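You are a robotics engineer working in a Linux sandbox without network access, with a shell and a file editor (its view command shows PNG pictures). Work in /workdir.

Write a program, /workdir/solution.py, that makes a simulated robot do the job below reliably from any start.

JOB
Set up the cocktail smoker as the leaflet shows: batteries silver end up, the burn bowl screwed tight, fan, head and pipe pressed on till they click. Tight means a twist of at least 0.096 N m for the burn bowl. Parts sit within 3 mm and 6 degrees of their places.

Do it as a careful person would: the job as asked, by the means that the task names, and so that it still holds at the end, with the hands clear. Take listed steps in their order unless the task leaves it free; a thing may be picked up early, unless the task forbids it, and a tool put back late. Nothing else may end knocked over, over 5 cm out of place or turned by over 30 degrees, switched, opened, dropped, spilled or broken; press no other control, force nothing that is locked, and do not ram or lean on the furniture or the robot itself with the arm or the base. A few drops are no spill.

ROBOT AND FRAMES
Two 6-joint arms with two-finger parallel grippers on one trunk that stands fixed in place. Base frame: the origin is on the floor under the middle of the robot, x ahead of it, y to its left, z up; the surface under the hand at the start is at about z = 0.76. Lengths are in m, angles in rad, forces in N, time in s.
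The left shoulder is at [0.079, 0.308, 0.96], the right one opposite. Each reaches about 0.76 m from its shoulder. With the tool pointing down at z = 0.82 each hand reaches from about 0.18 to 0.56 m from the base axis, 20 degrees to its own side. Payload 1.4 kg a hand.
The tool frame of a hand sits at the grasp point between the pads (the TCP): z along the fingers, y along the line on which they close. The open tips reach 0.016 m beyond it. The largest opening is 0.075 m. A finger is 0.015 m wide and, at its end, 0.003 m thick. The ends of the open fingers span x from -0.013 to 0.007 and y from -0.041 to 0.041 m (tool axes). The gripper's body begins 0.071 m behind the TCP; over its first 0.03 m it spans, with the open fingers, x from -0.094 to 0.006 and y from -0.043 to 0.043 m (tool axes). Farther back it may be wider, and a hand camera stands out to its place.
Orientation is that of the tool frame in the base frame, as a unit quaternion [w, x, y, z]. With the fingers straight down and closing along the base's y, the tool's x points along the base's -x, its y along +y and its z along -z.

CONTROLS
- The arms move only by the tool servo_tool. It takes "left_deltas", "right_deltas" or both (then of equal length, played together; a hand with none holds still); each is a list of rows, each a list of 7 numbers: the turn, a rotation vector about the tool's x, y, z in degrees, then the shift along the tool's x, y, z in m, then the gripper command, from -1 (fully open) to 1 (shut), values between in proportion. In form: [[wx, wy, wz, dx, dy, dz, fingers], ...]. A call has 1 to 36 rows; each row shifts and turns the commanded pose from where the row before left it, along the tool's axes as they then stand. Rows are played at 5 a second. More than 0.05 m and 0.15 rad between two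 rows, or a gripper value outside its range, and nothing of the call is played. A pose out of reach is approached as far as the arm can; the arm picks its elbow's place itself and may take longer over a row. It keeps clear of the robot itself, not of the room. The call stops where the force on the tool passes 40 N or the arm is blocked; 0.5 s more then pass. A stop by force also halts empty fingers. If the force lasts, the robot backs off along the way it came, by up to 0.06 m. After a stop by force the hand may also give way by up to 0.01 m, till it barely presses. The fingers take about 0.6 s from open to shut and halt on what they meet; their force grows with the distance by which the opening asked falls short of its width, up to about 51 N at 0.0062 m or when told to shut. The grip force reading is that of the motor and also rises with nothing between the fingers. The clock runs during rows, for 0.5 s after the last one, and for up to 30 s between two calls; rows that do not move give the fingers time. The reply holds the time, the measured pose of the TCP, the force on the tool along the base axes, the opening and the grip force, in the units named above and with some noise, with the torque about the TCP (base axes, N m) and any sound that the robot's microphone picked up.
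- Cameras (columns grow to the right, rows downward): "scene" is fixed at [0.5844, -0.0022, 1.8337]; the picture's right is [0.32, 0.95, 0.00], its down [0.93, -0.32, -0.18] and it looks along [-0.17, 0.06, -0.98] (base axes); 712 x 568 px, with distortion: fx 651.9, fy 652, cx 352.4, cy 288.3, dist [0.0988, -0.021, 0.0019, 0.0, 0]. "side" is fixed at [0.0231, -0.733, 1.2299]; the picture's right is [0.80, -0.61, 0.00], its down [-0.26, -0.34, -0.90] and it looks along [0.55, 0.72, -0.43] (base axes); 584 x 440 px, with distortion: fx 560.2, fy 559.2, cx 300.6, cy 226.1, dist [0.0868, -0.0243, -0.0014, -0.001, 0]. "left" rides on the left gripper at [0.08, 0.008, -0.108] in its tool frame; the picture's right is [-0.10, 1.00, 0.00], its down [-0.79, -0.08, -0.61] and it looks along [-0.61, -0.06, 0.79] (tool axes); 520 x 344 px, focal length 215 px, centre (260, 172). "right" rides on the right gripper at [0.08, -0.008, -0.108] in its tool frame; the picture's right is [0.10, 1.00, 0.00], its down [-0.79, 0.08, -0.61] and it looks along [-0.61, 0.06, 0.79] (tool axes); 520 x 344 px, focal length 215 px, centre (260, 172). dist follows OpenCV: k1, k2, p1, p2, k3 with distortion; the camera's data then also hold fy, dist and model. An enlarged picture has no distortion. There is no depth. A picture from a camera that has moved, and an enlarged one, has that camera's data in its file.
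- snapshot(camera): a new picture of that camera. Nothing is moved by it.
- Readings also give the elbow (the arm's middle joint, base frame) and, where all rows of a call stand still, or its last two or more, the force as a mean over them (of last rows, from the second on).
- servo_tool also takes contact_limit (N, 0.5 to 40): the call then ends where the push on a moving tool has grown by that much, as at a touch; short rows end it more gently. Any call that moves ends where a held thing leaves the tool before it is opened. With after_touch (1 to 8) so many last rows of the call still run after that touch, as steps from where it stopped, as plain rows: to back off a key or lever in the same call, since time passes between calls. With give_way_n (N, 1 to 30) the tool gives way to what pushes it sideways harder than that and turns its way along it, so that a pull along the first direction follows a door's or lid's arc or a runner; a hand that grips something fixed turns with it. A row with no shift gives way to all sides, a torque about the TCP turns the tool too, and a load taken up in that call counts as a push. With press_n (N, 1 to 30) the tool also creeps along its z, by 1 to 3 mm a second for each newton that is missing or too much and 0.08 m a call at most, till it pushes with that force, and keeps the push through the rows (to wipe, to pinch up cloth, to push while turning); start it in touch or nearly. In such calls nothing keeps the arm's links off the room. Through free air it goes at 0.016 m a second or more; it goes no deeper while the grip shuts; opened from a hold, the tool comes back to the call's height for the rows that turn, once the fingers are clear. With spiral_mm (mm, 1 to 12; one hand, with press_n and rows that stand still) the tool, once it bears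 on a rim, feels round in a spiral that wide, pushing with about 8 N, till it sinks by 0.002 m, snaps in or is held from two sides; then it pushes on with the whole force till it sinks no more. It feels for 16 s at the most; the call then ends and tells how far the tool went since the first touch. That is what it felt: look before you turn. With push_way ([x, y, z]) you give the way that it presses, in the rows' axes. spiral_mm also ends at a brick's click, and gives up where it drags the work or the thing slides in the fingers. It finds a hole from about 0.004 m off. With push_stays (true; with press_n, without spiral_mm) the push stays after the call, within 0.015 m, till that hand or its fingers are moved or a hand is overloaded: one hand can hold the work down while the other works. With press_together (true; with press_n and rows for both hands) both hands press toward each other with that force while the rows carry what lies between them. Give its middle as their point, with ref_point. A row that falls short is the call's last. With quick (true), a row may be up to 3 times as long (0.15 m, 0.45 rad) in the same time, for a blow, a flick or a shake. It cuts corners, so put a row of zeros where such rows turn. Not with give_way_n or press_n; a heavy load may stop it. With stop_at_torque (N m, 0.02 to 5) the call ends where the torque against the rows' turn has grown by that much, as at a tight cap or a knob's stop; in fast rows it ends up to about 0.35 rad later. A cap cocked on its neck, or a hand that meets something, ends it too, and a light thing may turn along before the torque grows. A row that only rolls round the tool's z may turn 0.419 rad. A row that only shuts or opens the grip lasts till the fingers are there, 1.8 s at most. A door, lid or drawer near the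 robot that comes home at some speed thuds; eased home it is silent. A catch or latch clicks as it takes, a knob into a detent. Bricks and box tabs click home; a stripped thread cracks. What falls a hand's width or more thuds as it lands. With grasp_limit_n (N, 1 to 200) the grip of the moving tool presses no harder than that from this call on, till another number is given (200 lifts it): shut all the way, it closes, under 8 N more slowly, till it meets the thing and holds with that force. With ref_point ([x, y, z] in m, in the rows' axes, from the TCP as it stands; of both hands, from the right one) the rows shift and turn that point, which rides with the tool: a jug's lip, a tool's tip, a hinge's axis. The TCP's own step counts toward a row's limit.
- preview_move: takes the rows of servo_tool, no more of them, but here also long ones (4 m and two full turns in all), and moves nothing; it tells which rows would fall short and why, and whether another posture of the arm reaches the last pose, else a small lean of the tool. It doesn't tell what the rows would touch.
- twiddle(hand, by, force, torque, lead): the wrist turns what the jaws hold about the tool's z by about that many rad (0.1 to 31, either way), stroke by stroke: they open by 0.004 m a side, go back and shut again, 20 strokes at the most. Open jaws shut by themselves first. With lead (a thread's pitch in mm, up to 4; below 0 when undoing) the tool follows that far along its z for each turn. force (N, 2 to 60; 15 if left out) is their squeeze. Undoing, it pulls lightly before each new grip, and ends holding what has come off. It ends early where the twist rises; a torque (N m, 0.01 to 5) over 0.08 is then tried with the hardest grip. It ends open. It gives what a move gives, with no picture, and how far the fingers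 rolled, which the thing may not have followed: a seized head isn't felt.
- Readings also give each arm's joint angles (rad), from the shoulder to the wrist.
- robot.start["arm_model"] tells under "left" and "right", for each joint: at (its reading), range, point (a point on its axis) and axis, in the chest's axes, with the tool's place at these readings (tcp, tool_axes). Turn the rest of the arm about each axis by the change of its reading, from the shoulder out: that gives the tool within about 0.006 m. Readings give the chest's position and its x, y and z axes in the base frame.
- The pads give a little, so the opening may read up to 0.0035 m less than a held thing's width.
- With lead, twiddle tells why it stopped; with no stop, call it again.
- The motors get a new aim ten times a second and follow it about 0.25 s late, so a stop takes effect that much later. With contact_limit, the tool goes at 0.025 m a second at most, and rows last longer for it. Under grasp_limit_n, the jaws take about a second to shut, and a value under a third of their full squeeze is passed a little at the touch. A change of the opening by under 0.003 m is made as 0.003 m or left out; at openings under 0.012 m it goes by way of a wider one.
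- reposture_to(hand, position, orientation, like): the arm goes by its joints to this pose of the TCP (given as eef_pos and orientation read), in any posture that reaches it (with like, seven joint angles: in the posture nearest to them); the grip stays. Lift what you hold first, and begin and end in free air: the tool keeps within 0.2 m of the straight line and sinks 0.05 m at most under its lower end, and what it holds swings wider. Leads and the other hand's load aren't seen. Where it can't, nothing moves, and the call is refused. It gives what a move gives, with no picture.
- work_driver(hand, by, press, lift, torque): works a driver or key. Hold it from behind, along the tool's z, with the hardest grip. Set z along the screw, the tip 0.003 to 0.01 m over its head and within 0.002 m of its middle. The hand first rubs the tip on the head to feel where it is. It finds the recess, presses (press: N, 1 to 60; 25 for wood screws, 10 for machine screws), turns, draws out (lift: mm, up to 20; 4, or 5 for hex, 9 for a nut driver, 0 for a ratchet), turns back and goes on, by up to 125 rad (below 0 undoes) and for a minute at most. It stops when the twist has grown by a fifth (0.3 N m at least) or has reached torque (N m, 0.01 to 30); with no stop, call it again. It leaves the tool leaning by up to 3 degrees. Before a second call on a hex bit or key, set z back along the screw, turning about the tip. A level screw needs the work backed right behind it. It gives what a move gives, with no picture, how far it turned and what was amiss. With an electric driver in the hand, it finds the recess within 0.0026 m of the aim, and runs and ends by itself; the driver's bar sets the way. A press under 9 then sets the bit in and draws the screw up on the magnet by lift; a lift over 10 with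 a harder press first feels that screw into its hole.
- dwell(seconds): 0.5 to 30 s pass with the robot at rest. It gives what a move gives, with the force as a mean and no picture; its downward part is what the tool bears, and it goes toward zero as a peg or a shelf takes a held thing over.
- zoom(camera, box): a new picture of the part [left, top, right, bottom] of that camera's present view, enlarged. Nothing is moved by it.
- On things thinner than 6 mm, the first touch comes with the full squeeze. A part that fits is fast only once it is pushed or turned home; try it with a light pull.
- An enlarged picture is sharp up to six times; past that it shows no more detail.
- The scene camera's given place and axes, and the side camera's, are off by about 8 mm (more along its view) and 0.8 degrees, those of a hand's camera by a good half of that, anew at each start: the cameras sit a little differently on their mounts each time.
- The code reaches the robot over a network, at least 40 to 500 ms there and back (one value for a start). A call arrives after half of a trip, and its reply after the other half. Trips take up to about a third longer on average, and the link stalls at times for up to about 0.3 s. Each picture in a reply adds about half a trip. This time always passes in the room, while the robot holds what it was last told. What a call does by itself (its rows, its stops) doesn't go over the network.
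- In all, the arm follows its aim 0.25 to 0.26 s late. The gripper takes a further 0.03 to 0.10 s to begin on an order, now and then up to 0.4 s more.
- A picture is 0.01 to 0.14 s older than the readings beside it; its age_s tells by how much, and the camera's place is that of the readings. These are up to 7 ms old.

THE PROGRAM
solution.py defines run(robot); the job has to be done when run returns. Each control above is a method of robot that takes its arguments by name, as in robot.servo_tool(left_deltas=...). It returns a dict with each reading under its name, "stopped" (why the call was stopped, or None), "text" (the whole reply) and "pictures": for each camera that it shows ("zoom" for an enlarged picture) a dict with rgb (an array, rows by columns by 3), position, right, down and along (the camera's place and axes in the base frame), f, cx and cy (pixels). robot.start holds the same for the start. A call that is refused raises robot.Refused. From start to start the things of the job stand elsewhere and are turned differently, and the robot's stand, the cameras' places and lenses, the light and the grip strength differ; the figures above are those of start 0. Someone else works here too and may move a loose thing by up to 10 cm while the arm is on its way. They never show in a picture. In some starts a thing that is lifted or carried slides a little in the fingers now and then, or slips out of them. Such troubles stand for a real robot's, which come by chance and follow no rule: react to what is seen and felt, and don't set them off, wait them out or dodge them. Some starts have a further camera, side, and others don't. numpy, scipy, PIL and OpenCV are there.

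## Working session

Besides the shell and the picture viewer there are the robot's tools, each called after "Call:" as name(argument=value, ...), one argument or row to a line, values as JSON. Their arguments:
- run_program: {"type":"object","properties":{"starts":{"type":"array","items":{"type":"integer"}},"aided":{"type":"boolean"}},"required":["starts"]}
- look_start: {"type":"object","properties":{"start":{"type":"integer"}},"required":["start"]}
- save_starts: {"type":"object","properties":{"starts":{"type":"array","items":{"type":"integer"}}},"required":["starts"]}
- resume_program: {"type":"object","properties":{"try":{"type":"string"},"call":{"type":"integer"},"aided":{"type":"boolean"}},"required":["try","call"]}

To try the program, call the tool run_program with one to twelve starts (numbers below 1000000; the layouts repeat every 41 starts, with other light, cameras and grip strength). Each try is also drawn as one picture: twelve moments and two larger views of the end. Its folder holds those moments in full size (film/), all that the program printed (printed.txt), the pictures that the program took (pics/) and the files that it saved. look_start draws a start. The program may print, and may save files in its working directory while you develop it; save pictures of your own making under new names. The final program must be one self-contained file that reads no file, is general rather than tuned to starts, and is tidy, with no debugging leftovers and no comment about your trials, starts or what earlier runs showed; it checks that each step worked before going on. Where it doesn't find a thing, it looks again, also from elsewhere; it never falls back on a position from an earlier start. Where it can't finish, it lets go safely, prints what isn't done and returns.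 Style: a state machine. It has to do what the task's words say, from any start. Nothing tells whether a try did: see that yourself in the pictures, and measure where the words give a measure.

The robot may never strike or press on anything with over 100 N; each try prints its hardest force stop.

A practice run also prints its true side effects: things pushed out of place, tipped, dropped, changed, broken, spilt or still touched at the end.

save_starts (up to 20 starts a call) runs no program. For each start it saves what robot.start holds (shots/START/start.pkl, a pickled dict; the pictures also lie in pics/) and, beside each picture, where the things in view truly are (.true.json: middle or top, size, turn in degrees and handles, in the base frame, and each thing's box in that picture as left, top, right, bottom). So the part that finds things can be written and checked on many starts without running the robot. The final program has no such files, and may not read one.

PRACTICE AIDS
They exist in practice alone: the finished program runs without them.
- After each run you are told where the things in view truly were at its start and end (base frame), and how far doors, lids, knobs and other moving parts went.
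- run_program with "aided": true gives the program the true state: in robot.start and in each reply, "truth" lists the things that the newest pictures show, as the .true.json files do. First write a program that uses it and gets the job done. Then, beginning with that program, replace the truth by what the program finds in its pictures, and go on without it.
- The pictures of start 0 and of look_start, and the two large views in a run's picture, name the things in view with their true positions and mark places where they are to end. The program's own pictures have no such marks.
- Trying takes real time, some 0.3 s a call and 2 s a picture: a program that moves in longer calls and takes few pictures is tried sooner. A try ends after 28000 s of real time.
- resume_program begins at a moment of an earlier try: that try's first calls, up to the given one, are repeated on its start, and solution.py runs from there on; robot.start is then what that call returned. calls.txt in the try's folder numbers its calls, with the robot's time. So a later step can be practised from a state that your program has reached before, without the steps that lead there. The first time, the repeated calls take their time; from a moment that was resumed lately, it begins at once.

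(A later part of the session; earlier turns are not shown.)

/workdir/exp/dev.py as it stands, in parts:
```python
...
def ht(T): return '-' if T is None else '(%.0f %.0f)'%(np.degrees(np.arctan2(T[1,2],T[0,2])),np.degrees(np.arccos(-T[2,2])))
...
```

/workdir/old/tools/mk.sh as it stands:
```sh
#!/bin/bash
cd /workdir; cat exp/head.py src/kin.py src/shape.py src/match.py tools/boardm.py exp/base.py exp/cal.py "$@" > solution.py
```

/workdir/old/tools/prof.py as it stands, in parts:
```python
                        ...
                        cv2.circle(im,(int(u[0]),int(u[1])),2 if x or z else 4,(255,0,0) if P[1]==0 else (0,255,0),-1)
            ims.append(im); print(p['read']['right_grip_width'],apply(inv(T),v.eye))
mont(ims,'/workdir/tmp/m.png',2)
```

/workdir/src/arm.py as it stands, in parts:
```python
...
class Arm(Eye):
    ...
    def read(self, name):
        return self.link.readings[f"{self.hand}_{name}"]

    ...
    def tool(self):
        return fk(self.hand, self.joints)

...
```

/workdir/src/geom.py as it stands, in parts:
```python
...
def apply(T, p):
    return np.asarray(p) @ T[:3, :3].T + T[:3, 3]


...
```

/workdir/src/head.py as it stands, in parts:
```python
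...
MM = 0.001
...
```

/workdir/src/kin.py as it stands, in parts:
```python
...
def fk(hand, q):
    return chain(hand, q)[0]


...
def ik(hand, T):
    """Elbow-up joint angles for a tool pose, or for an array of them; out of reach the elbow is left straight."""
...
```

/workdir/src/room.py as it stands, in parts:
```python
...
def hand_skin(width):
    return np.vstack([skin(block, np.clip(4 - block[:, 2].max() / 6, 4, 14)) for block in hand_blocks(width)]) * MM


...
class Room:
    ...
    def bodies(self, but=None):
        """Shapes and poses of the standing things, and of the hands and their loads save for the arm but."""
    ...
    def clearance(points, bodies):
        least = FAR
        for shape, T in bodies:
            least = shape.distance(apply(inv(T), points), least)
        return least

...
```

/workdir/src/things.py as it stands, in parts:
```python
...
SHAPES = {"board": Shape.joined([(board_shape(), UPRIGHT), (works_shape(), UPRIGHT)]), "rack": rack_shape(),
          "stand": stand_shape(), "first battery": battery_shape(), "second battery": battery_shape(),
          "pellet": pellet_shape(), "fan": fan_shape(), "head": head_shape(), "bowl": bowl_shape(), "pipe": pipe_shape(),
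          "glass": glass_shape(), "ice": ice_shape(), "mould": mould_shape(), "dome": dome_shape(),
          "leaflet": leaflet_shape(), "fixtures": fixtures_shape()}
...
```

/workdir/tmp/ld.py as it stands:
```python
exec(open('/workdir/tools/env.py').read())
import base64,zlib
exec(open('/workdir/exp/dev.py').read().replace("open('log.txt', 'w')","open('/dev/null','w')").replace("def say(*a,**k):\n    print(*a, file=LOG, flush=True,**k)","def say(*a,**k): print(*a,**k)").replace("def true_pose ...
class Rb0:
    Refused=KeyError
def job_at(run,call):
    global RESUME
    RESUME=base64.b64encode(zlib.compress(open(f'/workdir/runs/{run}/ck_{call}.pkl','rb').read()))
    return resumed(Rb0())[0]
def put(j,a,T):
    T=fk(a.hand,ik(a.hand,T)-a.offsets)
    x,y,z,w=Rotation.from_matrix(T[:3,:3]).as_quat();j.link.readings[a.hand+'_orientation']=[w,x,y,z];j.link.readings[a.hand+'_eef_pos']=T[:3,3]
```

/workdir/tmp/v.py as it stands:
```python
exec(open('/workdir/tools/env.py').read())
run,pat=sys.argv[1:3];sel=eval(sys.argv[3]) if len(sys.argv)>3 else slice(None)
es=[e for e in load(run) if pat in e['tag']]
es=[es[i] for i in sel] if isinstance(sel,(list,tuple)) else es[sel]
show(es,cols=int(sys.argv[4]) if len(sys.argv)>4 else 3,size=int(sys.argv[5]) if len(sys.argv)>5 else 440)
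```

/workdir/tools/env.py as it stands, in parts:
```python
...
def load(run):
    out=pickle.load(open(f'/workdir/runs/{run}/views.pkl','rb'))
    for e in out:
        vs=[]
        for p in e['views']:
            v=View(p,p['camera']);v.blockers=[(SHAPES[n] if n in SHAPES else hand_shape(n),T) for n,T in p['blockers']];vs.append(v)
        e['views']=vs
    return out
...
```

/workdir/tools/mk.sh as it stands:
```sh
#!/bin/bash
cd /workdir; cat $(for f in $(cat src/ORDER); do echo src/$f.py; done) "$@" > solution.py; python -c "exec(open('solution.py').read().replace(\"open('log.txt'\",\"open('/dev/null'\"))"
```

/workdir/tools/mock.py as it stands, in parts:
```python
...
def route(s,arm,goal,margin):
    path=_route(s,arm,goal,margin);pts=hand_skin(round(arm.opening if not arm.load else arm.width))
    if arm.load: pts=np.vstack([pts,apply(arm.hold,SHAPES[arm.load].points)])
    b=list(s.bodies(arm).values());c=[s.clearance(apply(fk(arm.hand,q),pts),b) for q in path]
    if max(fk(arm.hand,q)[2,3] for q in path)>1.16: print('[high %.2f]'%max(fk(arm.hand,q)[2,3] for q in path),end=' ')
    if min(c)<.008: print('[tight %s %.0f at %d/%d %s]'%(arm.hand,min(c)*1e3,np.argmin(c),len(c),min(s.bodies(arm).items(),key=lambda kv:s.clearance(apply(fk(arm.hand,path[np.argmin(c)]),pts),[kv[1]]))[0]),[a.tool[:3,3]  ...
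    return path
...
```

```bash
cd /workdir && cat tools/mock.py
```

```text
# kinematic mock for exercising the state logic: python tools/mock.py START [drop:name noclick ...]
import sys
ARGS=sys.argv[2:];K=int(sys.argv[1]);__name__='x'
exec(open('/workdir/tmp/t6.py').read())
TRUE=dict(mkjob(K).places);TRUE.setdefault('mould',TRUE['ice']@shift(0,0,-3));rng=np.random.default_rng(K)
class Mock:
    class Refused(Exception): pass
    def __init__(s):
        s.start=pickle.load(open(f'/workdir/shots/{K}/start.pkl','rb'));s.r={k:v for k,v in s.start.items() if k!='pictures'};s.held={};s.cmd={};s.turn=0;s.drops=[a[5:] for a in ARGS if a.startswith('drop:')];s.pics=0
    def T(s,h):
        w,x,y,z=s.r[h+'_orientation'];return pose(Rotation.from_quat([x,y,z,w]).as_matrix(),s.r[h+'_eef_pos'])
    def servo_tool(s,left_deltas=None,right_deltas=None,**o):
        h='left' if left_deltas else 'right';rows=left_deltas or right_deltas;arm=J.arms[h]
        T=s.cmd.get(h,s.T(h))
        for r in rows:
            assert np.linalg.norm(r[3:6])<=.05 and np.linalg.norm(np.radians(r[:3]))<=.15
            T=T@pose(rot(np.radians(r[:3])),r[3:6])
        s.cmd[h]=T
        s.r=dict(s.r,stopped=None,text='');s.r['t']+=.2*len(rows)+.8
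        if STATE in('press','poke') and len(rows)==6:
            if 'noclick' not in ARGS or STATE=='poke': s.r['text']='heard: snap' if J.part.clicks else ''
            return s.r
        T=fk(h,ik(h,T)-arm.way*FRICTION-arm.sag)
        x,y,z,w=Rotation.from_matrix(T[:3,:3]).as_quat();s.r[h+'_orientation']=[w,x,y,z];s.r[h+'_eef_pos']=T[:3,3]
        ask=(1-rows[-1][6])/2*75
        if h in s.held:
            n,G=s.held[h];TRUE[n]=T@G
            if ask>0:
                del s.held[h]
                if n=='bowl' and STATE in('screw','tighten','release'): TRUE[n]=J.goal
                if n=='ice' and STATE=='release': TRUE[n]=TRUE[n]@shift(0,0,-38)
            elif STATE=='carry' and n.split()[0] in s.drops:
                s.drops.remove(n.split()[0]);del s.held[h];rests=TUMBLED.get(n,[UPRIGHT])
                while 1:
                    P=pose(rz(rng.uniform(0,7)),[rng.uniform(.38,.58),rng.uniform(.15,.4)*SIDE[h],TABLE])@rests[rng.integers(len(rests))]
                    if J.room.clearance(apply(P,SHAPES[n].points),[(SHAPES[m],B) for m,B in J.places.items()])>.005: break
                TRUE[n]=P;s.r['stopped']='the held thing left the tool';print('   dropped',P[:3,3],P[:3,2])
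        elif ask==0 and J.todo and STATE!='poke' and STATE in('grasp','hand_over','screw','tighten'): s.held[h]=J.name,inv(T)@TRUE[J.name]
        s.r[h+'_grip_width']=(PARTS[s.held[h][0]].width-1 if h in s.held else ask)*MM
        if 'stop_at_torque' in o:
            s.turn+=1
            if s.turn>8: s.r['stopped']='the torque grew'
        if s.r['stopped']: del s.cmd[h]
        return s.r
def ov(s,eye,n): R.pics+=n*n
Sight.overview=ov
class NoView: matte=lambda s:s
Sight.look=lambda s,*a:setattr(R,'pics',R.pics+1) or NoView()
Sight.survey=lambda s,view,layouts,sh:{n:TRUE[n] for n in layouts[0]}
Sight.calibrate=lambda s,arm:True
Sight.board_for=lambda s,arm:TRUE['board']
Sight.views_of=lambda s,*a:setattr(R,'pics',R.pics+6)
Sight.locate=lambda s,views,name,g,reach,slack,lies=0:Fit(TRUE[name],None,float(gap(TRUE[name],g[0])[0]<reach+.02 and not('blind:'+name.split()[0] in ARGS and STATE=='align') and not('miss' in ARGS and STATE=='hand_over' and not J.visits[State.PUT_DOWN])),0,0)
_aim=Arm.aim
Arm.aim=lambda s,q,*a:_aim(s,q)
STATE=''
def wrap_state(n):
    f=getattr(Job,n)
    def g(j):
        global STATE
        STATE=n;r=f(j)
        if n=='approach': p=j.plan;print('\n%s t=%.0f'%(j.name,R.r['t']),p.arm and (p.arm.hand,'%.1f'%p.cost,ht(p.pick),ht(p.put)),p.taker and (ht(p.meeting@inv(j.places[j.name])@p.pick),ht(p.meeting@p.grip)),end=': ')
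        if n=='carry': print(j.other.tool[:3,3],ht(j.other.tool),'%.0f'%(1e3*j.room.clearance(apply(j.other.tool,hand_skin(75)),[(hand_shape(75),j.arm.tool)])),end=' ')
        if n=='put_down': print(TRUE[j.name][:3,3],ht(j.arm.tool),end=' ')
        if n!='choose': print(n,end=' ',flush=True)
        return r
    setattr(Job,n,g)
for st in State:
    if hasattr(Job,st.name.lower()): wrap_state(st.name.lower())
_route=Room.route
def route(s,arm,goal,margin):
    path=_route(s,arm,goal,margin);pts=hand_skin(round(arm.opening if not arm.load else arm.width))
    if arm.load: pts=np.vstack([pts,apply(arm.hold,SHAPES[arm.load].points)])
    b=list(s.bodies(arm).values());c=[s.clearance(apply(fk(arm.hand,q),pts),b) for q in path]
    if max(fk(arm.hand,q)[2,3] for q in path)>1.16: print('[high %.2f]'%max(fk(arm.hand,q)[2,3] for q in path),end=' ')
    if min(c)<.008: print('[tight %s %.0f at %d/%d %s]'%(arm.hand,min(c)*1e3,np.argmin(c),len(c),min(s.bodies(arm).items(),key=lambda kv:s.clearance(apply(fk(arm.hand,path[np.argmin(c)]),pts),[kv[1]]))[0]),[a.tool[:3,3] for a in s.arms.values()],end=' ')
    return path
Room.route=route
R=Mock();J=Job(R)
for a in ARGS:
    if a.startswith('from:'):
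        J.places.update(TRUE);J.calibrated=True
        while J.name!=a[5:]: TRUE[J.name]=J.places[J.name]=J.goal@shift(0,0,-J.part.fall);J.untouched.discard(J.todo.pop(0))
t0=time.time();J.run();print(R.r['t'],R.pics,'cpu',time.time()-t0)
```

```bash
cd /workdir && sed -i "s/if n=='bowl' and STATE in('screw','tighten','release'): TRUE\[n\]=J.goal/if STATE in('screw','tighten','release'): TRUE[n]=J.goal/" tools/mock.py && (timeout 500 python tools/mock.py 5 from:glass drop:glass 2>&1 | tail -8); tools/mk.sh exp/dev.py
```

```text
glass t=5 ('left', '2.3', '(-22 20)', '(-26 20)') None: approach grasp    dropped [0.4  0.22 0.79] [-0.42  0.91  0.06]
lost find 
glass t=40 ('left', '7.5', '(-65 42)', '(-26 45)') None: approach grasp [ 0.36 -0.11  0.9 ] (53 45) 60 carry align insert release check 
ice t=83 ('left', '2.6', '(10 20)', '(-26 20)') None: approach grasp [ 0.36 -0.11  0.9 ] (53 45) 60 carry align insert release check 
dome t=116 ('left', '2.9', '(-2 30)', '(-26 30)') None: approach grasp [ 0.36 -0.11  0.9 ] (53 45) 60 carry align insert release check 
pipe t=152 ('right', '13.9', '(5 48)', '(-6 40)') ('(-4 62)', '(-108 49)'): approach grasp [tight right 7 at 0/65 fixtures] [array([0.2 , 0.44, 1.08]), array([ 0.66, -0.37,  0.88])] hand_over [ 0.28 -0.15  1.  ] (34 45) 46 carry align insert press release check The smoker is set up.
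finish 242.4000000000001 93 cpu 26.81751298904419
```

Call:
run_program(
  starts=[5,10,11],
)

```text
start 5: the program ran to its end; ended at 891 s after 635 calls; force stops 0; side effects: none; picture: runs/031_start5/film.png
truly, at the start (base frame, m): battery middle [0.524, -0.221, 0.799], turned -99.0 degrees; battery middle [0.516, -0.272, 0.799], turned -99.0 degrees; oak pellet middle [0.507, -0.324, 0.789], turned -99.0 degrees; rocks glass middle [0.401, 0.184, 0.792], turned -62.0 degrees; ice ball middle [0.441, 0.339, 0.783], turned -70.0 degrees; smoke dome middle [0.562, 0.293, 0.825], turned -92.0 degrees; fan wheel middle [0.455, -0.2, 0.767], turned -95.0 degrees; smoker head middle [0.374, -0.285, 0.782], turned -107.0 degrees; burn bowl middle [0.39, -0.384, 0.773], turned -73.0 degrees; smoke pipe middle [0.683, -0.343, 0.815], turned 53.0 degrees; parts holder middle [0.516, -0.272, 0.774], turned -99.0 degrees; smoker board middle [0.519, 0.004, 0.806], turned -96.0 degrees; ice mould middle [0.441, 0.339, 0.765], turned -70.0 degrees; leaflet middle [0.686, -0.021, 0.905], turned -98.0 degrees; parts holder middle [0.683, -0.344, 0.791], turned -127.0 degrees
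truly, at the end (base frame, m): battery middle [0.523, -0.06, 0.829], turned -75.0 degrees; battery middle [0.503, -0.059, 0.829], turned -76.0 degrees; oak pellet middle [0.51, -0.097, 0.89], turned -63.0 degrees; rocks glass middle [0.525, 0.065, 0.812], turned -90.0 degrees; ice ball middle [0.527, 0.061, 0.81], turned -106.0 degrees; smoke dome middle [0.523, 0.064, 0.846], turned -118.0 degrees; fan wheel middle [0.51, -0.091, 0.849], turned -73.0 degrees; smoker head middle [0.511, -0.079, 0.857], turned -95.0 degrees; burn bowl middle [0.51, -0.097, 0.876], turned 141.0 degrees; smoke pipe middle [0.518, 0.004, 0.905], turned -94.0 degrees; saucer middle [0.123, -0.812, 0.93], turned 174.0 degrees; ice mould middle [0.441, 0.339, 0.765], turned -70.0 degrees
The smoker is set up.

start 10: the program ran to its end; ended at 3445 s after 1546 calls; force stops 0; side effects: sm pipe on the floor; picture: runs/031_start10/film.png
truly, at the start (base frame, m): battery middle [0.587, -0.155, 0.799], turned -114.0 degrees; battery middle [0.566, -0.203, 0.799], turned -114.0 degrees; oak pellet middle [0.544, -0.25, 0.789], turned -114.0 degrees; rocks glass middle [0.406, 0.328, 0.792], turned -89.0 degrees; ice ball middle [0.466, 0.441, 0.783], turned -55.0 degrees; smoke dome middle [0.584, 0.395, 0.825], turned -82.0 degrees; fan wheel middle [0.388, -0.136, 0.767], turned -99.0 degrees; smoker head middle [0.422, -0.218, 0.782], turned -125.0 degrees; burn bowl middle [0.395, -0.325, 0.773], turned -86.0 degrees; smoke pipe middle [0.68, -0.227, 0.815], turned 91.0 degrees; saucer middle [0.29, -0.771, 0.93], turned -175.0 degrees; smoker board middle [0.524, 0.105, 0.806], turned -85.0 degrees; top left island unit drawer middle [0.044, -0.721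, 0.783], slid to 0.0 (shut 0.0, open 0.475); hibiscus bottle middle [0.589, -0.62, 0.793], turned 8.0 degrees; leaflet middle [0.689, 0.112, 0.905], turned -83.0 degrees
truly, at the end (base frame, m): battery middle [0.539, 0.042, 0.829], turned -87.0 degrees; battery middle [0.518, 0.04, 0.829], turned -95.0 degrees; oak pellet middle [0.532, 0.004, 0.89], turned -72.0 degrees; rocks glass middle [0.517, 0.165, 0.812], turned -104.0 degrees; ice ball middle [0.516, 0.166, 0.81], turned -91.0 degrees; smoke dome middle [0.517, 0.165, 0.845], turned -94.0 degrees; fan wheel middle [0.531, 0.01, 0.849], turned -93.0 degrees; smoker head middle [0.53, 0.022, 0.857], turned -84.0 degrees; burn bowl middle [0.532, 0.004, 0.876], turned 139.0 degrees; smoke pipe middle [0.978, -0.184, 0.005], turned 106.0 degrees; saucer middle [0.29, -0.771, 0.93], turned -175.0 degrees; shot glass middle [0.106, -0.798, 0.95], turned -175.0 degrees; ice mould middle [0.466, 0.441, 0.765], turned -55.0 degrees; top left island unit drawer middle [0.044, -0.721, 0.783], slid to 0.0 (shut 0.0, open 0.475)
truly, parts that move: top left island unit drawer slides from 0 (shut) to 475 (open) mm: 0 at the start, 0 to 0 on the way, 0 at the end
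Not done: pipe

start 11: the program ran to its end; ended at 1006 s after 642 calls; force stops 0; side effects: none; picture: runs/031_start11/film.png
truly, at the start (base frame, m): battery middle [0.498, -0.197, 0.799], turned -85.0 degrees; battery middle [0.503, -0.249, 0.799], turned -85.0 degrees; oak pellet middle [0.507, -0.3, 0.789], turned -85.0 degrees; rocks glass middle [0.4, 0.227, 0.792], turned -105.0 degrees; ice ball middle [0.483, 0.261, 0.783], turned -110.0 degrees; smoke dome middle [0.62, 0.326, 0.825], turned -109.0 degrees; fan wheel middle [0.364, -0.112, 0.767], turned -121.0 degrees; smoker head middle [0.386, -0.298, 0.782], turned -87.0 degrees; burn bowl middle [0.439, -0.376, 0.773], turned -100.0 degrees; smoke pipe middle [0.616, -0.338, 0.815], turned 77.0 degrees; parts holder middle [0.503, -0.249, 0.774], turned -85.0 degrees; smoker board middle [0.531, 0.011, 0.806], turned -94.0 degrees; ice mould middle [0.483, 0.261, 0.765], turned -110.0 degrees; parts holder middle [0.616, -0.339, 0.791], turned -103.0 degrees; leaflet middle [0.691, -0.007, 0.905], turned -94.0 degrees
truly, at the end (base frame, m): battery middle [0.537, -0.053, 0.829], turned -54.0 degrees; battery middle [0.516, -0.052, 0.829], turned -74.0 degrees; oak pellet middle [0.525, -0.089, 0.89], turned -65.0 degrees; rocks glass middle [0.536, 0.073, 0.812], turned -129.0 degrees; ice ball middle [0.536, 0.072, 0.81], turned -121.0 degrees; smoke dome middle [0.534, 0.073, 0.845], turned -132.0 degrees; fan wheel middle [0.525, -0.083, 0.849], turned -105.0 degrees; smoker head middle [0.526, -0.071, 0.857], turned -93.0 degrees; burn bowl middle [0.525, -0.089, 0.876], turned 121.0 degrees; smoke pipe middle [0.531, 0.012, 0.905], turned -93.0 degrees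; saucer middle [0.158, -0.815, 0.93], turned 176.0 degrees
The smoker is set up.
```

```bash
cd /workdir; python tools/sum.py 031_start5 031_start10 031_start11 | cut -c1-1500
```

```text
# 031_start5
  'first battery' t0 FIND@0 calibrate a@63 (right 4.3 (11 25) (35 25))  0.77 0.79 g c align x3 0.79/2(-0.0 0.6 39.3) i p r check 0.79/2(0.1 -0.4 -0.4)
  'second battery' t141 a@118 (right 4.8 (-9 25) (15 25))  0.76 0.81 g c align x2 0.82/2(0.6 -0.2 39.1) i p r check 0.81/2(0.3 0.0 -0.5)
  'fan' t189 a@160 (right 3.3 (34 20) (55 20))  0.88 0.83 g c align x3 0.66/2(0.2 0.4 16.5) i p !['heard: snap'] r check 0.65/2(-0.8 0.3 -1.1)
  'head' t244 a@210 (right 4.0 (13 25) (25 25))  0.85 0.87 g c align x3 0.64/2(-0.6 0.5 12.3) i 0.62/2(0.2 0.1 4.8) p !['heard: snap'] r check 0.77/2(0.3 0.1 -1.1)
  'bowl' t314 a@272 (right 2.0 (-9 20) (25 20))  0.86 0.80 g c align x3 0.62/2(0.5 -0.2 14.9) i thread 0.70/2(0.3 0.8 2.5) sssssssss T T T r check 0.60/2(-0.0 -0.5 -0.8)
  'pellet' t531 a@377 (right 3.3 (-9 20) (25 20))  0.90 0.90 g c align MOVED[1.5 -0.9 0.2|-0.7 1.7 4.2] x3 0.72/2(-0.5 0.0 21.6) i p r check 0.79/2(0.6 -0.3 -0.4)
  'glass' t598 a@430 (left 2.3 (1 20) (-25 20))  0.88 0.86 g c align x3 0.65/2(-0.4 -0.4 13.2) i r check 0.72/2(-0.4 -0.6 -0.3)
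  'ice' t657 a@478 (left 2.7 (11 20) (-25 20))  0.89 0.88 g c align x2 0.82/2(0.6 -0.0 8.1) i r check 0.72/2(3.3 2.4 -39.0)
  'dome' t701 a@516 (left 2.9 (1 30) (-25 30))  0.85 0.76 g c align x3 0.73/2(0.8 0.4 14.7) i r check 0.70/2(0.3 -0.7 -0.2)
  'pipe' t759 a@564 (right 16.5 (-14 42) (-5 50)) (relay ([27.   -3.83 81.21]) (-114 71)) 0.57 0.70 g hand_over 0.91 0.81 c align x3 0.68/2(0.2 0.0 21.6) i p !['heard: snap'] r check 0.76/2(0.2 0.8 -2.9)
   t878 FINISH@633 B:
# 031_start10
  'first battery' t0 FIND@0 calibrate a@63 (right 5.3 (14 35) (44 35))  0.85 0.87 g c align x3 0.80/2(0.4 0.0 39.7) i p r check 0.73/2(-0.3 0.1 -0.2)
  'second battery' t135 a@117 (right 5.6 (14 35) (34 35))  0.80 0.84 g c align x4 0.82/2(0.9 0.4 39.5) i p r check 0.71/2(0.0 0.5 -0.2)
  'fan' t213 a@181 (right 4.3 (27 30) (33 30))  0.86 0.76 g c align x2 0.66/2(-0.2 -0.2 15.0) i p !['heard: snap'] r check 0.79/2(-0.1 -0.3 -1.1)
  'head' t270 a@228 (right 5.1 (-7 35) (33 35))  0.84 0.85 g c align x3 0.66/2(-0.3 0.3 14.4) i p r check 0.66/2(0.4 -0.0 1.2) POKE@284 !['heard: snap'] check 0.71/2(0.1 -0.1 -1.4)
  'bowl' t369 a@306 (right 3.3 (-11 35) (33 35))  0.85 0.80 g c align x3 0.71/2(-0.1 0.4 17.3) i thread 0.67/2(0.1 0.5 3.2) sssssssss T T T r check 0.69/2(-0.0 -0.1 0.1)
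  'pellet' t573 a@407 (right 4.7 (-6 35) (34 35))  0.91 0.82 g c align x2 0.75/2(-0.1 -0.2 21.7) i p r check 0.79/2(-0.2 0.2 0.5)
  'glass' t622 a@449 (left 1.8 (-1 15) (-16 15))  0.86 0.84 g c align x2 0.74/2(-0.1 -0.7 13.3) i r check 0.72/2(-0.6 0.0 0.1)
  'ice' t673 a@490 (left 2.2 (19 15) (-17 15))  0.92 0.92 g c align x3 0.66/2(-0.3 0.1 6.2) i r check 0.70/2(-1.1 -0.4 -39.1)
  'dome' t722 a@535 (left 2.9 (-1 30) (-17 30))  0.87 0.82 g c align x3 0.63/2(0.3 -0.4 13.7) i 0.60/2(2.5 1.8 9.3) align x3 0.65/2(0.8 -0.3 13.4) i 0.66/2(2.7 3.1 8.0) align MOVED[0.6 2.3 0.0|-4.8 -0.8 -1.0] x3 0.65/2(-0.0 0.4 13.5) i r check 0.65/2(0.6 -2.3 1.1)
  'pipe' t811 a@639 (right 9.1 (-0 40) (3 40)) (relay ([27.   -3.21 81.83]) (-25 60)) 0.84 0.80 g hand_over 0.67 0.69 c align MOVED[0.5 -1.7 -0.0|7.1 -1.7 0.6] MOVED[30.3 -5.1 -1.1|3.8 36.0 12.6] x2 0.73/2(6.2 37.1 49.3) PUT_DOWN@674 a@680 (right 7.3 (130 5) (3 40)) (relay ([27.   -3.21 81.83]) (-22 56)) !['heard: thud, thud'] 0.03 LOST@683 FIND@683 a@713 (right 41.1 (-1 45) (3 40)) (relay ([27.   -3.21 81.83]) (-35 67)) 0.04 LOST@715 FIND@715 a@746 (right 41.8 (-0 50) (-25 33)) (relay ([25.81 -2.03 81.51]) (-37 44)) 0.04 LOST@748 FIND@748 a@779 (right 18.0 (-0 40) (23 52)) (relay ([28.4  -4.29 81.6 ]) (-17 40)) 0.29 LOST@781 FIND@781 a@872 (right 11.9 (91 5) (3 40)) (relay ([27.   -3.21 81.83]) (-85 67)) 0.31 LOST@874 FIND@874 a@965 (right 17.1 (1 40) (-56 36)) (relay ([24.9  -0.97 80.66]) (10 60)) 0.24 LOST@967 FIND@967 FIND@1058 a@1089 (right 44.9 (-1 50) (-25 33)) (relay ([25.81 -2.03 81.51]) (-37 44)) 0.04 LOST@1091 FIND@1091 a@1172 (right 41.6 (2 50) (-25 33)) (relay ([25.81 -2.03 81.51]) (-37 44)) 0.04 LOST@1174 FIND@1174 a@1265 (right 45.5 (2 45) (-25 33)) (relay ([25.81 -2.03 81.51]) (-37 44)) 0.04 LOST@1267 FIND@1267 a@1358 (right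 21.0 (-0 40) (23 52)) (relay ([28.4  -4.29 81.6 ]) (-17 40)) 0.27 LOST@1360 FIND@1360 a@1451 (right 13.0 (91 10) (3 40)) (relay ([27.   -3.21 81.83]) (-50 67)) 0.26 LOST@1453 FIND@1453 GIVE_UP@1544 FINISH@1544 B:
# 031_start11
  'first battery' t0 FIND@0 calibrate a@63 (right 4.3 (4 25) (35 25))  0.84 0.84 g c align x2 0.79/2(-0.5 -0.6 41.0) i p r check 0.80/2(0.8 0.1 -0.3)
  'second battery' t142 a@109 (right 4.8 (4 25) (15 25))  0.76 0.88 g c align x3 0.80/2(-0.3 0.1 37.9) i p r check 0.81/2(0.6 -0.4 -0.5)
  'fan' t203 a@158 (right 3.3 (37 20) (55 20))  0.89 0.81 g c align x3 0.67/2(-0.4 -0.1 16.4) i p !['heard: snap'] r check 0.74/2(-0.4 0.2 -0.8)
  'head' t275 a@210 (right 4.1 (21 25) (15 25))  0.88 0.90 g c align x4 0.70/2(0.4 -0.1 12.4) i p !['heard: snap'] r check 0.75/2(0.2 -0.1 -1.0)
  'bowl' t363 a@273 (right 2.0 (-12 20) (25 20))  0.88 0.85 g c align x3 0.67/2(0.1 0.5 16.1) i thread 0.67/2(0.2 1.0 2.6) sssssssss T T T r check 0.65/2(-0.7 0.7 -0.9)
  'pellet' t582 a@374 (right 3.7 (4 25) (25 25))  0.90 0.92 g c align x3 0.87/2(0.0 0.2 22.1) i p r check 0.79/2(-0.3 -0.3 -0.4)
  'glass' t651 a@425 (left 2.7 (-2 25) (-25 25))  0.85 0.90 g c align x4 0.68/2(0.1 0.3 13.0) i r check 0.73/2(-0.5 -0.3 -0.4)
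  'ice' t744 a@487 (left 3.1 (-12 25) (-25 25))  0.94 0.90 g c align x2 0.87/2(0.1 0.2 5.1) i r check 0.71/2(0.2 0.2 -39.0)
  'dome' t800 a@528 (left 3.3 (-2 35) (-24 35))  0.87 0.81 g c align x2 0.70/2(0.4 0.5 11.5) i r check 0.67/2(-0.7 -0.9 -0.7)
  'pipe' t856 a@569 (right 16.5 (24 25) (-27 42)) (relay ([25.81 -2.61 81.1 ]) (-32 40)) 0.85 0.86 g hand_over 0.87 0.83 c align MOVED[3.4 8.8 6.5|-7.8 -0.4 3.7] x3 0.72/2(-0.3 -0.2 21.4) i p !['heard: snap'] r check 0.81/2(0.1 -0.8 -2.2)
   t993 FINISH@640 B:
```

View /workdir/runs/031_start10/film.png

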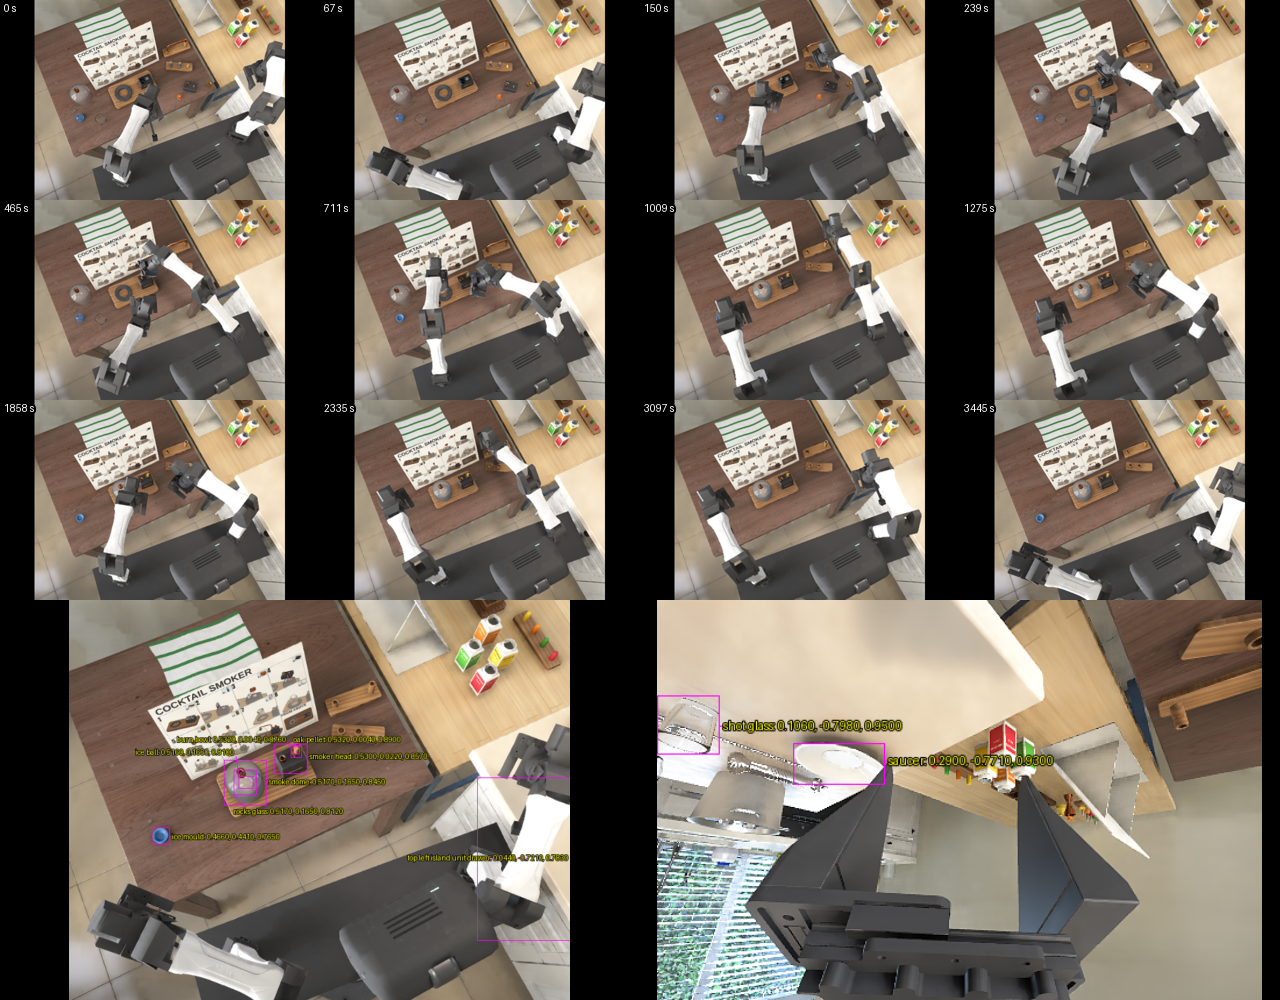

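```bash
cd /workdir && awk '/== approach \[.pipe/{f=1} f{print; n++} n>48{exit}' runs/031_start10/log.txt | cut -c1-220; awk '$1>=645 && $1<=683' runs/031_start10/trace.txt | cut -c1-260; python - <<'EOF'
import pickle
v=pickle.load(open('/workdir/runs/031_start10/views.pkl','rb'))
print([(i,e['tag']) for i,e in enumerate([e for e in v if 'pipe' in e['tag']])][:12])
EOF
ls runs/031_start10 | head -80 | tr '\n' ' '; df -h /workdir | tail -1
```

```text
== approach ['pipe'] t 811.1 real 1318 call 639
  plan ('right', '9.1', '(-0 40)', '(3 40)') ('relay', array([27.  , -3.21, 81.83]), '(-25 60)')
  locate pipe 0.84 103 moved [1.6 0.3 -0.1 deg | -4.4 7.6 -3.9 mm] 1
  locate pipe 0.80 92 moved [-0.4 -0.1 0.3 deg | -0.6 -2.1 -0.1 mm] 1
== grasp ['pipe'] t 824.7 real 1335 call 643
  settle True [-1.07 -0.21 -0.06]
  grip (0, 60) 8.8 57.8
== hand_over ['pipe'] t 834.5 real 1345 call 648
  locate pipe 0.67 133 moved [2.5 3.4 1.6 deg | 6.6 6.5 0.7 mm] 1
  locate pipe 0.69 110 moved [-0.5 0.6 0.4 deg | -0.0 1.2 -3.3 mm] 1
  settle True [ 0.27  1.18 -1.71]
  grip (0, 60) 8.8 57.9
  grip (23.9,) 23.8 0.1
== carry ['pipe'] t 871.6 real 1398 call 662
== align ['pipe'] t 881.1 real 1414 call 664
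  set board [529.59  89.97 760.24] -86.7
  locate pipe 0.38 242 moved [0.5 -1.7 -0.0 deg | 7.1 -1.7 0.6 mm] goal [0.1 -1.8 -0.4 deg | 9.4 -0.6 37.6 mm] 2
  locate pipe 0.73 186 moved [30.3 -5.1 -1.1 deg | 3.8 36.0 12.6 mm] goal [30.0 -5.4 -1.5 deg | 6.2 37.1 49.3 mm] 2
== put_down ['pipe'] t 881.1 real 1426 call 674
  grip (19.9,) 19.7 0.1
== approach ['pipe'] t 908.8 real 1462 call 680
  plan ('right', '7.3', '(130 5)', '(3 40)') ('relay', array([27.  , -3.21, 81.83]), '(-22 56)')
   !! left None ['heard: thud, thud']
  locate pipe 0.03 164 moved [-1.6 -0.5 -7.0 deg | 19.7 -0.1 -17.5 mm] 1
== lost ['pipe'] t 924.5 real 1481 call 683
== find ['pipe'] t 924.5 real 1481 call 683
  spot Search(span=360, step=5, grain=2, least=0.55) 0.41 86 [518.31 -28.01 778.76] 3
  spot Search(span=360, step=5, grain=2, least=0.55) 0.37 159 [498.65  21.5  778.65] -87
  spot Search(span=360, step=5, grain=2, least=0.55) 0.38 139 [562.86   1.63 778.74] -177
  spot Search(span=360, step=5, grain=2, least=0.55) 0.42 136 [ 740.91 -349.    759.94] -4
  spot Search(span=360, step=5, grain=2, least=0.55) 0.33 95 [416.86  95.02 759.81] 94
  spot Search(span=360, step=5, grain=2, least=0.55) 0.31 172 [482.86   3.22 778.77] 94
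  spot Search(span=360, step=5, grain=2, least=0.55) 0.39 78 [ 651.36 -275.24  774.1 ] -50
  spot Search(span=360, step=5, grain=2, least=0.55) 0.56 104 [ 734.65 -278.14  761.02] -91
  spot Search(span=360, step=5, grain=2, least=0.55) 0.53 115 [ 663.12 -196.64  773.98] 90
== approach ['pipe'] t 974.1 real 1624 call 713
  plan ('right', '41.1', '(-1 45)', '(3 40)') ('relay', array([27.  , -3.21, 81.83]), '(-35 67)')
  locate pipe 0.04 121 moved [-1.3 -1.6 0.0 deg | 1.3 -0.0 1.2 mm] 1
== lost ['pipe'] t 1009.0 real 1652 call 715
== find ['pipe'] t 1009.0 real 1652 call 715
  spot Search(span=360, step=5, grain=2, least=0.55) 0.41 86 [518.23 -28.04 778.77] 3
  spot Search(span=360, step=5, grain=2, least=0.55) 0.38 159 [498.57  21.57 778.73] -87
  spot Search(span=360, step=5, grain=2, least=0.55) 0.38 139 [562.87   1.61 778.73] -177
  spot Search(span=360, step=5, grain=2, least=0.55) 0.37 133 [ 778.06 -348.02  759.94] -0
  spot Search(span=360, step=5, grain=2, least=0.55) 0.40 172 [ 660.38 -280.07  774.45] -87
  spot Search(span=360, step=5, grain=2, least=0.55) 0.27 120 [474.19 132.02 778.85] 93
  spot Search(span=360, step=5, grain=2, least=0.55) 0.42 137 [504.79  95.83 778.38] -38
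  spot Search(span=360, step=5, grain=2, least=0.55) 0.56 100 [ 733.57 -278.19  760.95] -90
  spot Search(span=360, step=5, grain=2, least=0.55) 0.54 114 [ 661.57 -194.88  774.26] 90
645 grasp right 11 part  lag [ 3. 12. -5. -1. -5. -8.] way [ 1  1  1 -1 -1 -1] sag [-2. -5. -6.  3.  2. -1.] F [-2.3, -0.4, -0.9] M [-0.01, -0.04, 0.01] w 28.2
646 grasp right 5 part  lag [  2.  11. -10.  -2.  -3.  -8.] way [ 1  1 -1 -1 -1 -1] sag [-2. -4. -8.  3.  2. -2.] F [-3.0, -0.2, 0.3] M [0.03, -0.04, 0.0] w 28.2
647 grasp right 3 part  lag [ 2. 10. -6.  1. -2. -9.] way [ 1  1 -1 -1 -1 -1] sag [-2. -4. -8.  3.  2. -2.] F [-0.9, 0.1, 1.9] M [0.03, 0.0, -0.06] w 8.8
648 grasp right 8 part [-0.2 0.9 176.6 deg | 353.1 119.2 -68.4 mm] lag [  1. -22. -22.   5.  -6.  -2.] way [ 1 -1 -1  1 -1 -1] sag [-2. -4. -8.  3.  2. -2.] F [-0.8, -1.1, -1.8] M [-0.03, -0.03, 0.0] w 8.8
649 hand_over left 17 part  lag [-21. -11.  15.   7. -19. -15.] way [-1 -1  1  1  1 -1] sag [  1. -10.   4.  -3.  -6.   4.] F [0.5, -1.0, 0.5] M [0.04, -0.03, 0.01] w 74.6
651 hand_over right 39 part [25.4 18.4 -47.3 deg | 76.9 -184.2 64.8 mm] lag [ 5.  7. -9. -0.  4.  5.] way [ 1  1 -1  1  1  1] sag [ -2.  -8. -14.   1.   0.  -2.] F [-3.6, -3.8, -2.9] M [0.04, -0.04, -0.01] w 8.8
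652 hand_over left 31 part  lag [  9.   6.   9. -16.  16.  -6.] way [ 1  1  1 -1  1 -1] sag [  1. -10.   4.  -3.  -6.   4.] F [0.4, 1.1, 0.5] M [0.01, 0.0, 0.01] w 23.6
654 hand_over left 4 part  lag [  0.   8.   4. -15.  16. -11.] way [-1  1  1 -1  1 -1] sag [  1. -10.   4.  -3.  -6.   4.] F [-1.1, -0.3, 1.8] M [0.01, 0.07, -0.01] w 23.6
656 hand_over left 7 part  lag [  1.  10. -15.  -7.   7.  -0.] way [-1  1 -1 -1 -1 -1] sag [  1. -10.   4.  -3.  -6.   4.] F [-1.0, 0.9, 0.5] M [0.01, 0.06, -0.02] w 23.6
657 hand_over left 11 part  lag [ -1.   5.   6. -11.  -1.  -7.] way [-1  1  1 -1 -1 -1] sag [  1. -10.   4.  -3.  -6.   4.] F [0.0, -0.4, 1.0] M [-0.02, 0.02, -0.02] w 23.6
658 hand_over left 11 part  lag [ 0.  8.  3. -9.  1. -2.] way [-1  1  1 -1 -1 -1] sag [  2. -10.   2.  -5.  -2.   2.] F [-0.9, 0.3, 0.2] M [-0.04, -0.04, 0.03] w 23.6
659 hand_over left 5 part  lag [  7.   7. -12.  -8.  11.  -5.] way [ 1  1 -1 -1  1 -1] sag [ 3. -9. -0. -5.  1.  2.] F [0.2, 2.2, -1.0] M [-0.04, 0.01, -0.01] w 23.6
660 hand_over left 3 part  lag [  7.   8. -14.  -1.   8.   1.] way [ 1  1 -1 -1  1 -1] sag [ 3. -9. -0. -5.  1.  2.] F [-0.6, 1.6, 0.0] M [-0.05, 0.05, 0.02] w 8.8
661 hand_over right 3 part  lag [-0. -6. -4. -1.  1.  0.] way [0 0 0 0 0 0] sag [-2. -4. -8.  3.  2. -2.] F [-1.5, -0.8, -0.3] M [-0.02, -0.02, 0.05] w 23.8
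662 hand_over right 9 part  lag [ -1.  -5. -22.  15.   2. -10.] way [-1 -1 -1  1 -1 -1] sag [-2. -4. -8.  3.  2. -2.] F [-0.4, -0.2, -0.7] M [-0.01, -0.04, -0.03] w 23.8
663 carry right 7 part  lag [-0. -8.  2. -1.  8. -4.] way [-1 -1  1 -1  1 -1] sag [-2. -4. -8.  3.  2. -2.] F [0.6, 0.5, 1.2] M [0.01, 0.05, -0.02] w 74.6
664 carry left 27 part [-0.4 -0.1 -0.5 deg | 1.9 -1.1 37.0 mm] lag [  7.   5.  -4. -13.  15.   9.] way [ 1  1 -1 -1  1  1] sag [ 3. -9. -0. -5.  1.  2.] F [-2.0, 1.3, -0.8] M [0.03, 0.05, -0.02] w 8.8
675 put_down right 18 part  lag [-5. -7. -9.  4.  2.  3.] way [-1 -1 -1  1  1  1] sag [-2. -4. -8.  3.  2. -2.] F [1.1, 0.4, -1.2] M [0.0, -0.02, 0.0] w 74.6
677 put_down left 55 part [-47.1 -93.7 96.1 deg | 476.7 -108.6 -41.8 mm] lag [  7.   7. -20. -24.   9.   7.] way [ 1  1 -1 -1  1  1] sag [ 3. -9. -0. -5.  1.  2.] F [-1.8, 2.6, 1.2] M [0.09, 0.04, -0.04] w 8.8
678 put_down left 7 part [-45.7 -91.4 97.5 deg | 472.3 -111.6 -76.7 mm] lag [  7.   4. -13.  -6.  11.  -0.] way [ 1  1 -1 -1  1  1] sag [ 3. -9. -0. -5.  1.  2.] F [-2.0, 2.0, 1.6] M [-0.05, 0.03, 0.01] w 8.8
679 put_down left 3 part  lag [ 4. -8. -2. -4.  1.  2.] way [0 0 0 0 0 0] sag [ 3. -9. -0. -5.  1.  2.] F [0.3, -0.8, -1.0] M [0.03, -0.01, 0.0] w 19.7
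680 put_down left 4 part  lag [  4.  13. -24.   6.   3.   0.] way [ 0  1 -1  1  0  0] sag [ 3. -9. -0. -5.  1.  2.] F [-2.3, 3.6, 1.7] M [0.01, -0.04, 0.02] w 19.7
681 approach left 35 part  lag [-21. -11.  14.   7. -20. -13.] way [-1 -1  1  1 -1 -1] sag [ 3. -9. -0. -5.  1.  2.] F [2.6, -0.8, 1.7] M [0.03, 0.02, 0.06] w 19.7
682 approach right 13 part  lag [ 2. 10.  1. -3. -1.  6.] way [ 1  1  1 -1 -1  1] sag [-2. -4. -8.  3.  2. -2.] F [-0.4, -0.3, 0.9] M [-0.01, -0.01, 0.01] w 27.9
[(0, 'pipe approach'), (1, 'pipe approach'), (2, 'pipe hand_over'), (3, 'pipe hand_over'), (4, 'pipe align'), (5, 'pipe align'), (6, 'pipe approach'), (7, 'pipe approach'), (8, 'pipe approach'), (9, 'pipe approach'), (10, 'pipe approach'), (11, 'pipe approach')]
calls.txt ck_0.pkl ck_102.pkl ck_1058.pkl ck_108.pkl ck_1089.pkl ck_1091.pkl ck_117.pkl ck_1172.pkl ck_1174.pkl ck_1265.pkl ck_1267.pkl ck_127.pkl ck_1358.pkl ck_1360.pkl ck_1451.pkl ck_1453.pkl ck_1544.pkl ck_163.pkl ck_172.pkl ck_181.pkl ck_190.pkl ck_211.pkl ck_219.pkl ck_228.pkl ck_237.pkl ck_265.pkl ck_275.pkl ck_284.pkl ck_297.pkl ck_306.pkl ck_315.pkl ck_398.pkl ck_407.pkl ck_416.pkl ck_435.pkl ck_440.pkl ck_449.pkl ck_459.pkl ck_481.pkl ck_490.pkl ck_499.pkl ck_526.pkl ck_535.pkl ck_544.pkl ck_63.pkl ck_630.pkl ck_639.pkl ck_648.pkl ck_662.pkl ck_674.pkl ck_680.pkl ck_683.pkl ck_713.pkl ck_715.pkl ck_73.pkl ck_746.pkl ck_748.pkl ck_779.pkl ck_781.pkl ck_872.pkl ck_874.pkl ck_965.pkl ck_967.pkl film film.png log.txt pics printed.txt solution.py trace.txt views.pkl /dev/vda        252G  5.5G   76G   7% /
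```

```bash
cd /workdir && python tmp/v.py 031_start10 'pipe' '[2,3,4,5]' 3 520; ls runs/031_start10/film
```

```text
00_0s.png
01_67s.png
02_150s.png
03_239s.png
04_465s.png
05_711s.png
06_1009s.png
07_1275s.png
08_1858s.png
09_2335s.png
10_3097s.png
11_3445s.png
```

View /workdir/tmp/a.png

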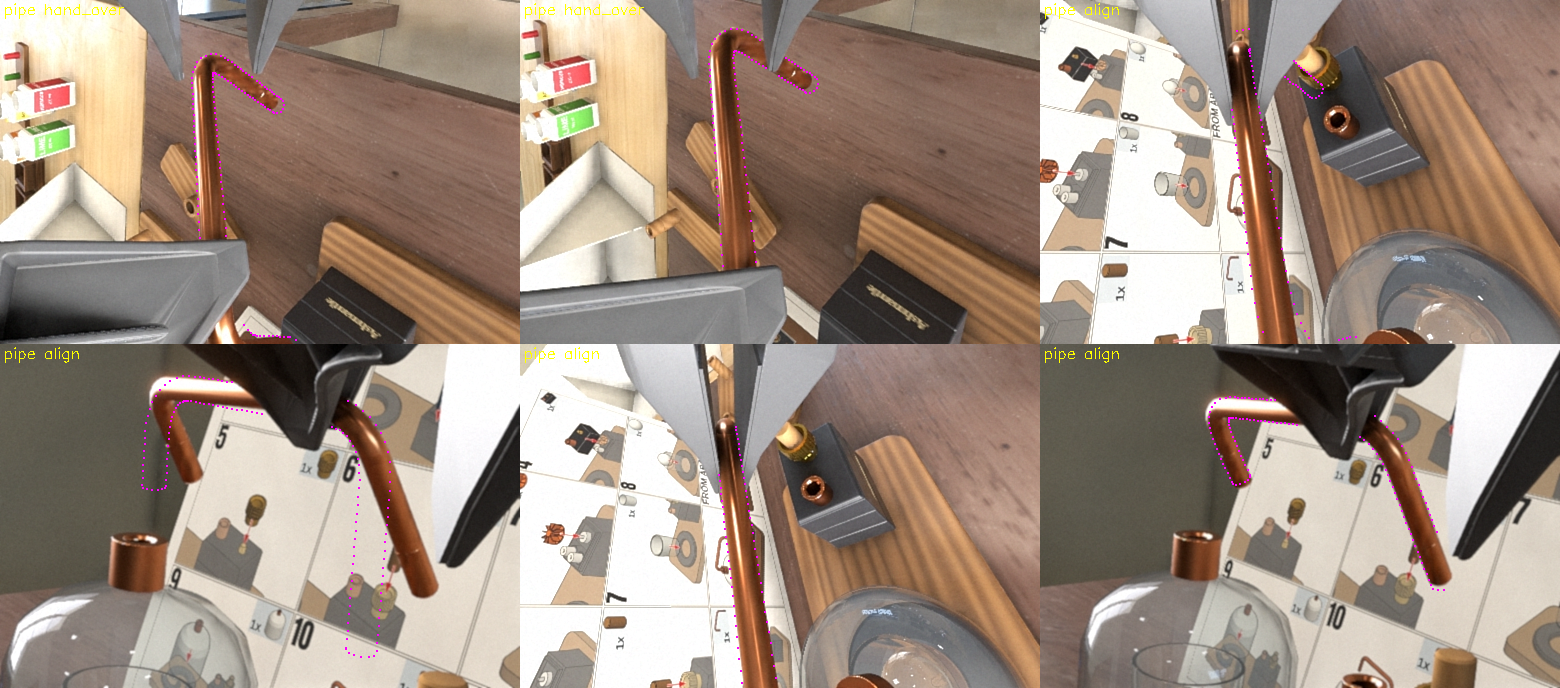

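```bash
cd /workdir && cat > tmp/t8.py <<'EOF'
exec(open('/workdir/tmp/ld.py').read())
j=job_at('031_start10',662);j2=job_at('031_start10',674)
R,L=j.arms['right'],j.arms['left']
print('right',R.tool[:3,3],ht(R.tool),'->',j2.arms['right'].tool[:3,3],ht(j2.arms['right'].tool));print('left',L.tool[:3,3],ht(L.tool),'->',j2.arms['left'].tool[:3,3])
print('pipe tips',apply(j.held,np.array([[61,0,0],[-61,0,34],[0,0,78]])*MM))
def prof(arm,goal):
    path=j.room.route(arm,ik(arm.hand,goal),.03);pts=hand_skin(round(arm.opening if not arm.load else arm.width))
    sets={'hand':pts}
    if arm.load: sets['load']=apply(arm.hold,SHAPES[arm.load].points)
    for k,p in sets.items():
      for n,b in j.room.bodies(arm).items():
        c=[j.room.clearance(apply(fk(arm.hand,q),p),[b])*1e3 for q in path]
        if min(c)<35: print(arm.hand,k,n,np.round(c).astype(int))
R.opening=75;prof(R,j2.arms['right'].tool);put(j,R,j2.arms['right'].tool);j.link.readings['right_grip_width']=.075
prof(L,j2.arms['left'].tool)
j=job_at('031_start10',680);L=j.arms['left'];print(L.tool,j.places['pipe'])
EOF
python tmp/t8.py
```

```text
right [ 0.33 -0.02  1.06] (93 35) -> [ 0.34 -0.13  1.  ] (54 46)
left [ 0.29 -0.03  0.98] (-22 64) -> [0.53 0.06 0.98]
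pipe tips [[ 0.32 -0.05  0.9 ]
 [ 0.37  0.03  0.98]
 [ 0.31 -0.02  0.99]]
right hand left [47 47 47 50 48 47 43 39 36 33 33 34 36 38 39 41 42 43 43 44 45 45 46 46 47 47 47 47]
right hand pipe [40 40 40 38 39 37 35 34 34 34 37 38 39 40 40 40 40 37 39 41 43 45 47 49 51 53 53 53]
left load head [60 60 60 60 60 60 60 60 60 60 60 60 60 60 60 60 60 60 60 60 60 60 60 60 60 60 60 60 60 60 60 60 60 60 60 60 60 60 60 60 60 60 60 60 60 60 60 55 47 39 30 22]
left load bowl [60 60 60 60 60 60 60 60 60 60 60 60 60 60 60 60 60 60 60 60 60 60 60 60 60 60 60 60 60 60 60 60 60 60 60 60 60 60 60 60 60 60 60 60 60 60 60 60 58 46 34 23]
left load pellet [60 60 60 60 60 60 60 60 60 60 60 60 60 60 60 60 60 60 60 60 60 60 60 60 60 60 60 60 60 60 60 60 60 60 60 60 60 60 60 60 60 60 60 60 60 60 60 60 60 52 41 29]
left load dome [60 60 60 60 60 60 60 60 60 60 60 60 60 60 60 60 60 60 60 60 60 60 60 60 60 60 60 60 60 60 60 60 60 60 60 60 60 60 60 60 60 60 60 55 48 41 47 58 51 43 34 25]
[[-0.82 -0.13  0.56  0.42]
 [-0.57  0.2  -0.8  -0.31]
 [-0.   -0.97 -0.24  0.79]
 [ 0.    0.    0.    1.  ]] [[ 0.77 -0.   -0.64  0.45]
 [ 0.64  0.    0.77 -0.39]
 [ 0.   -1.    0.    0.76]
 [ 0.    0.    0.    1.  ]]
```

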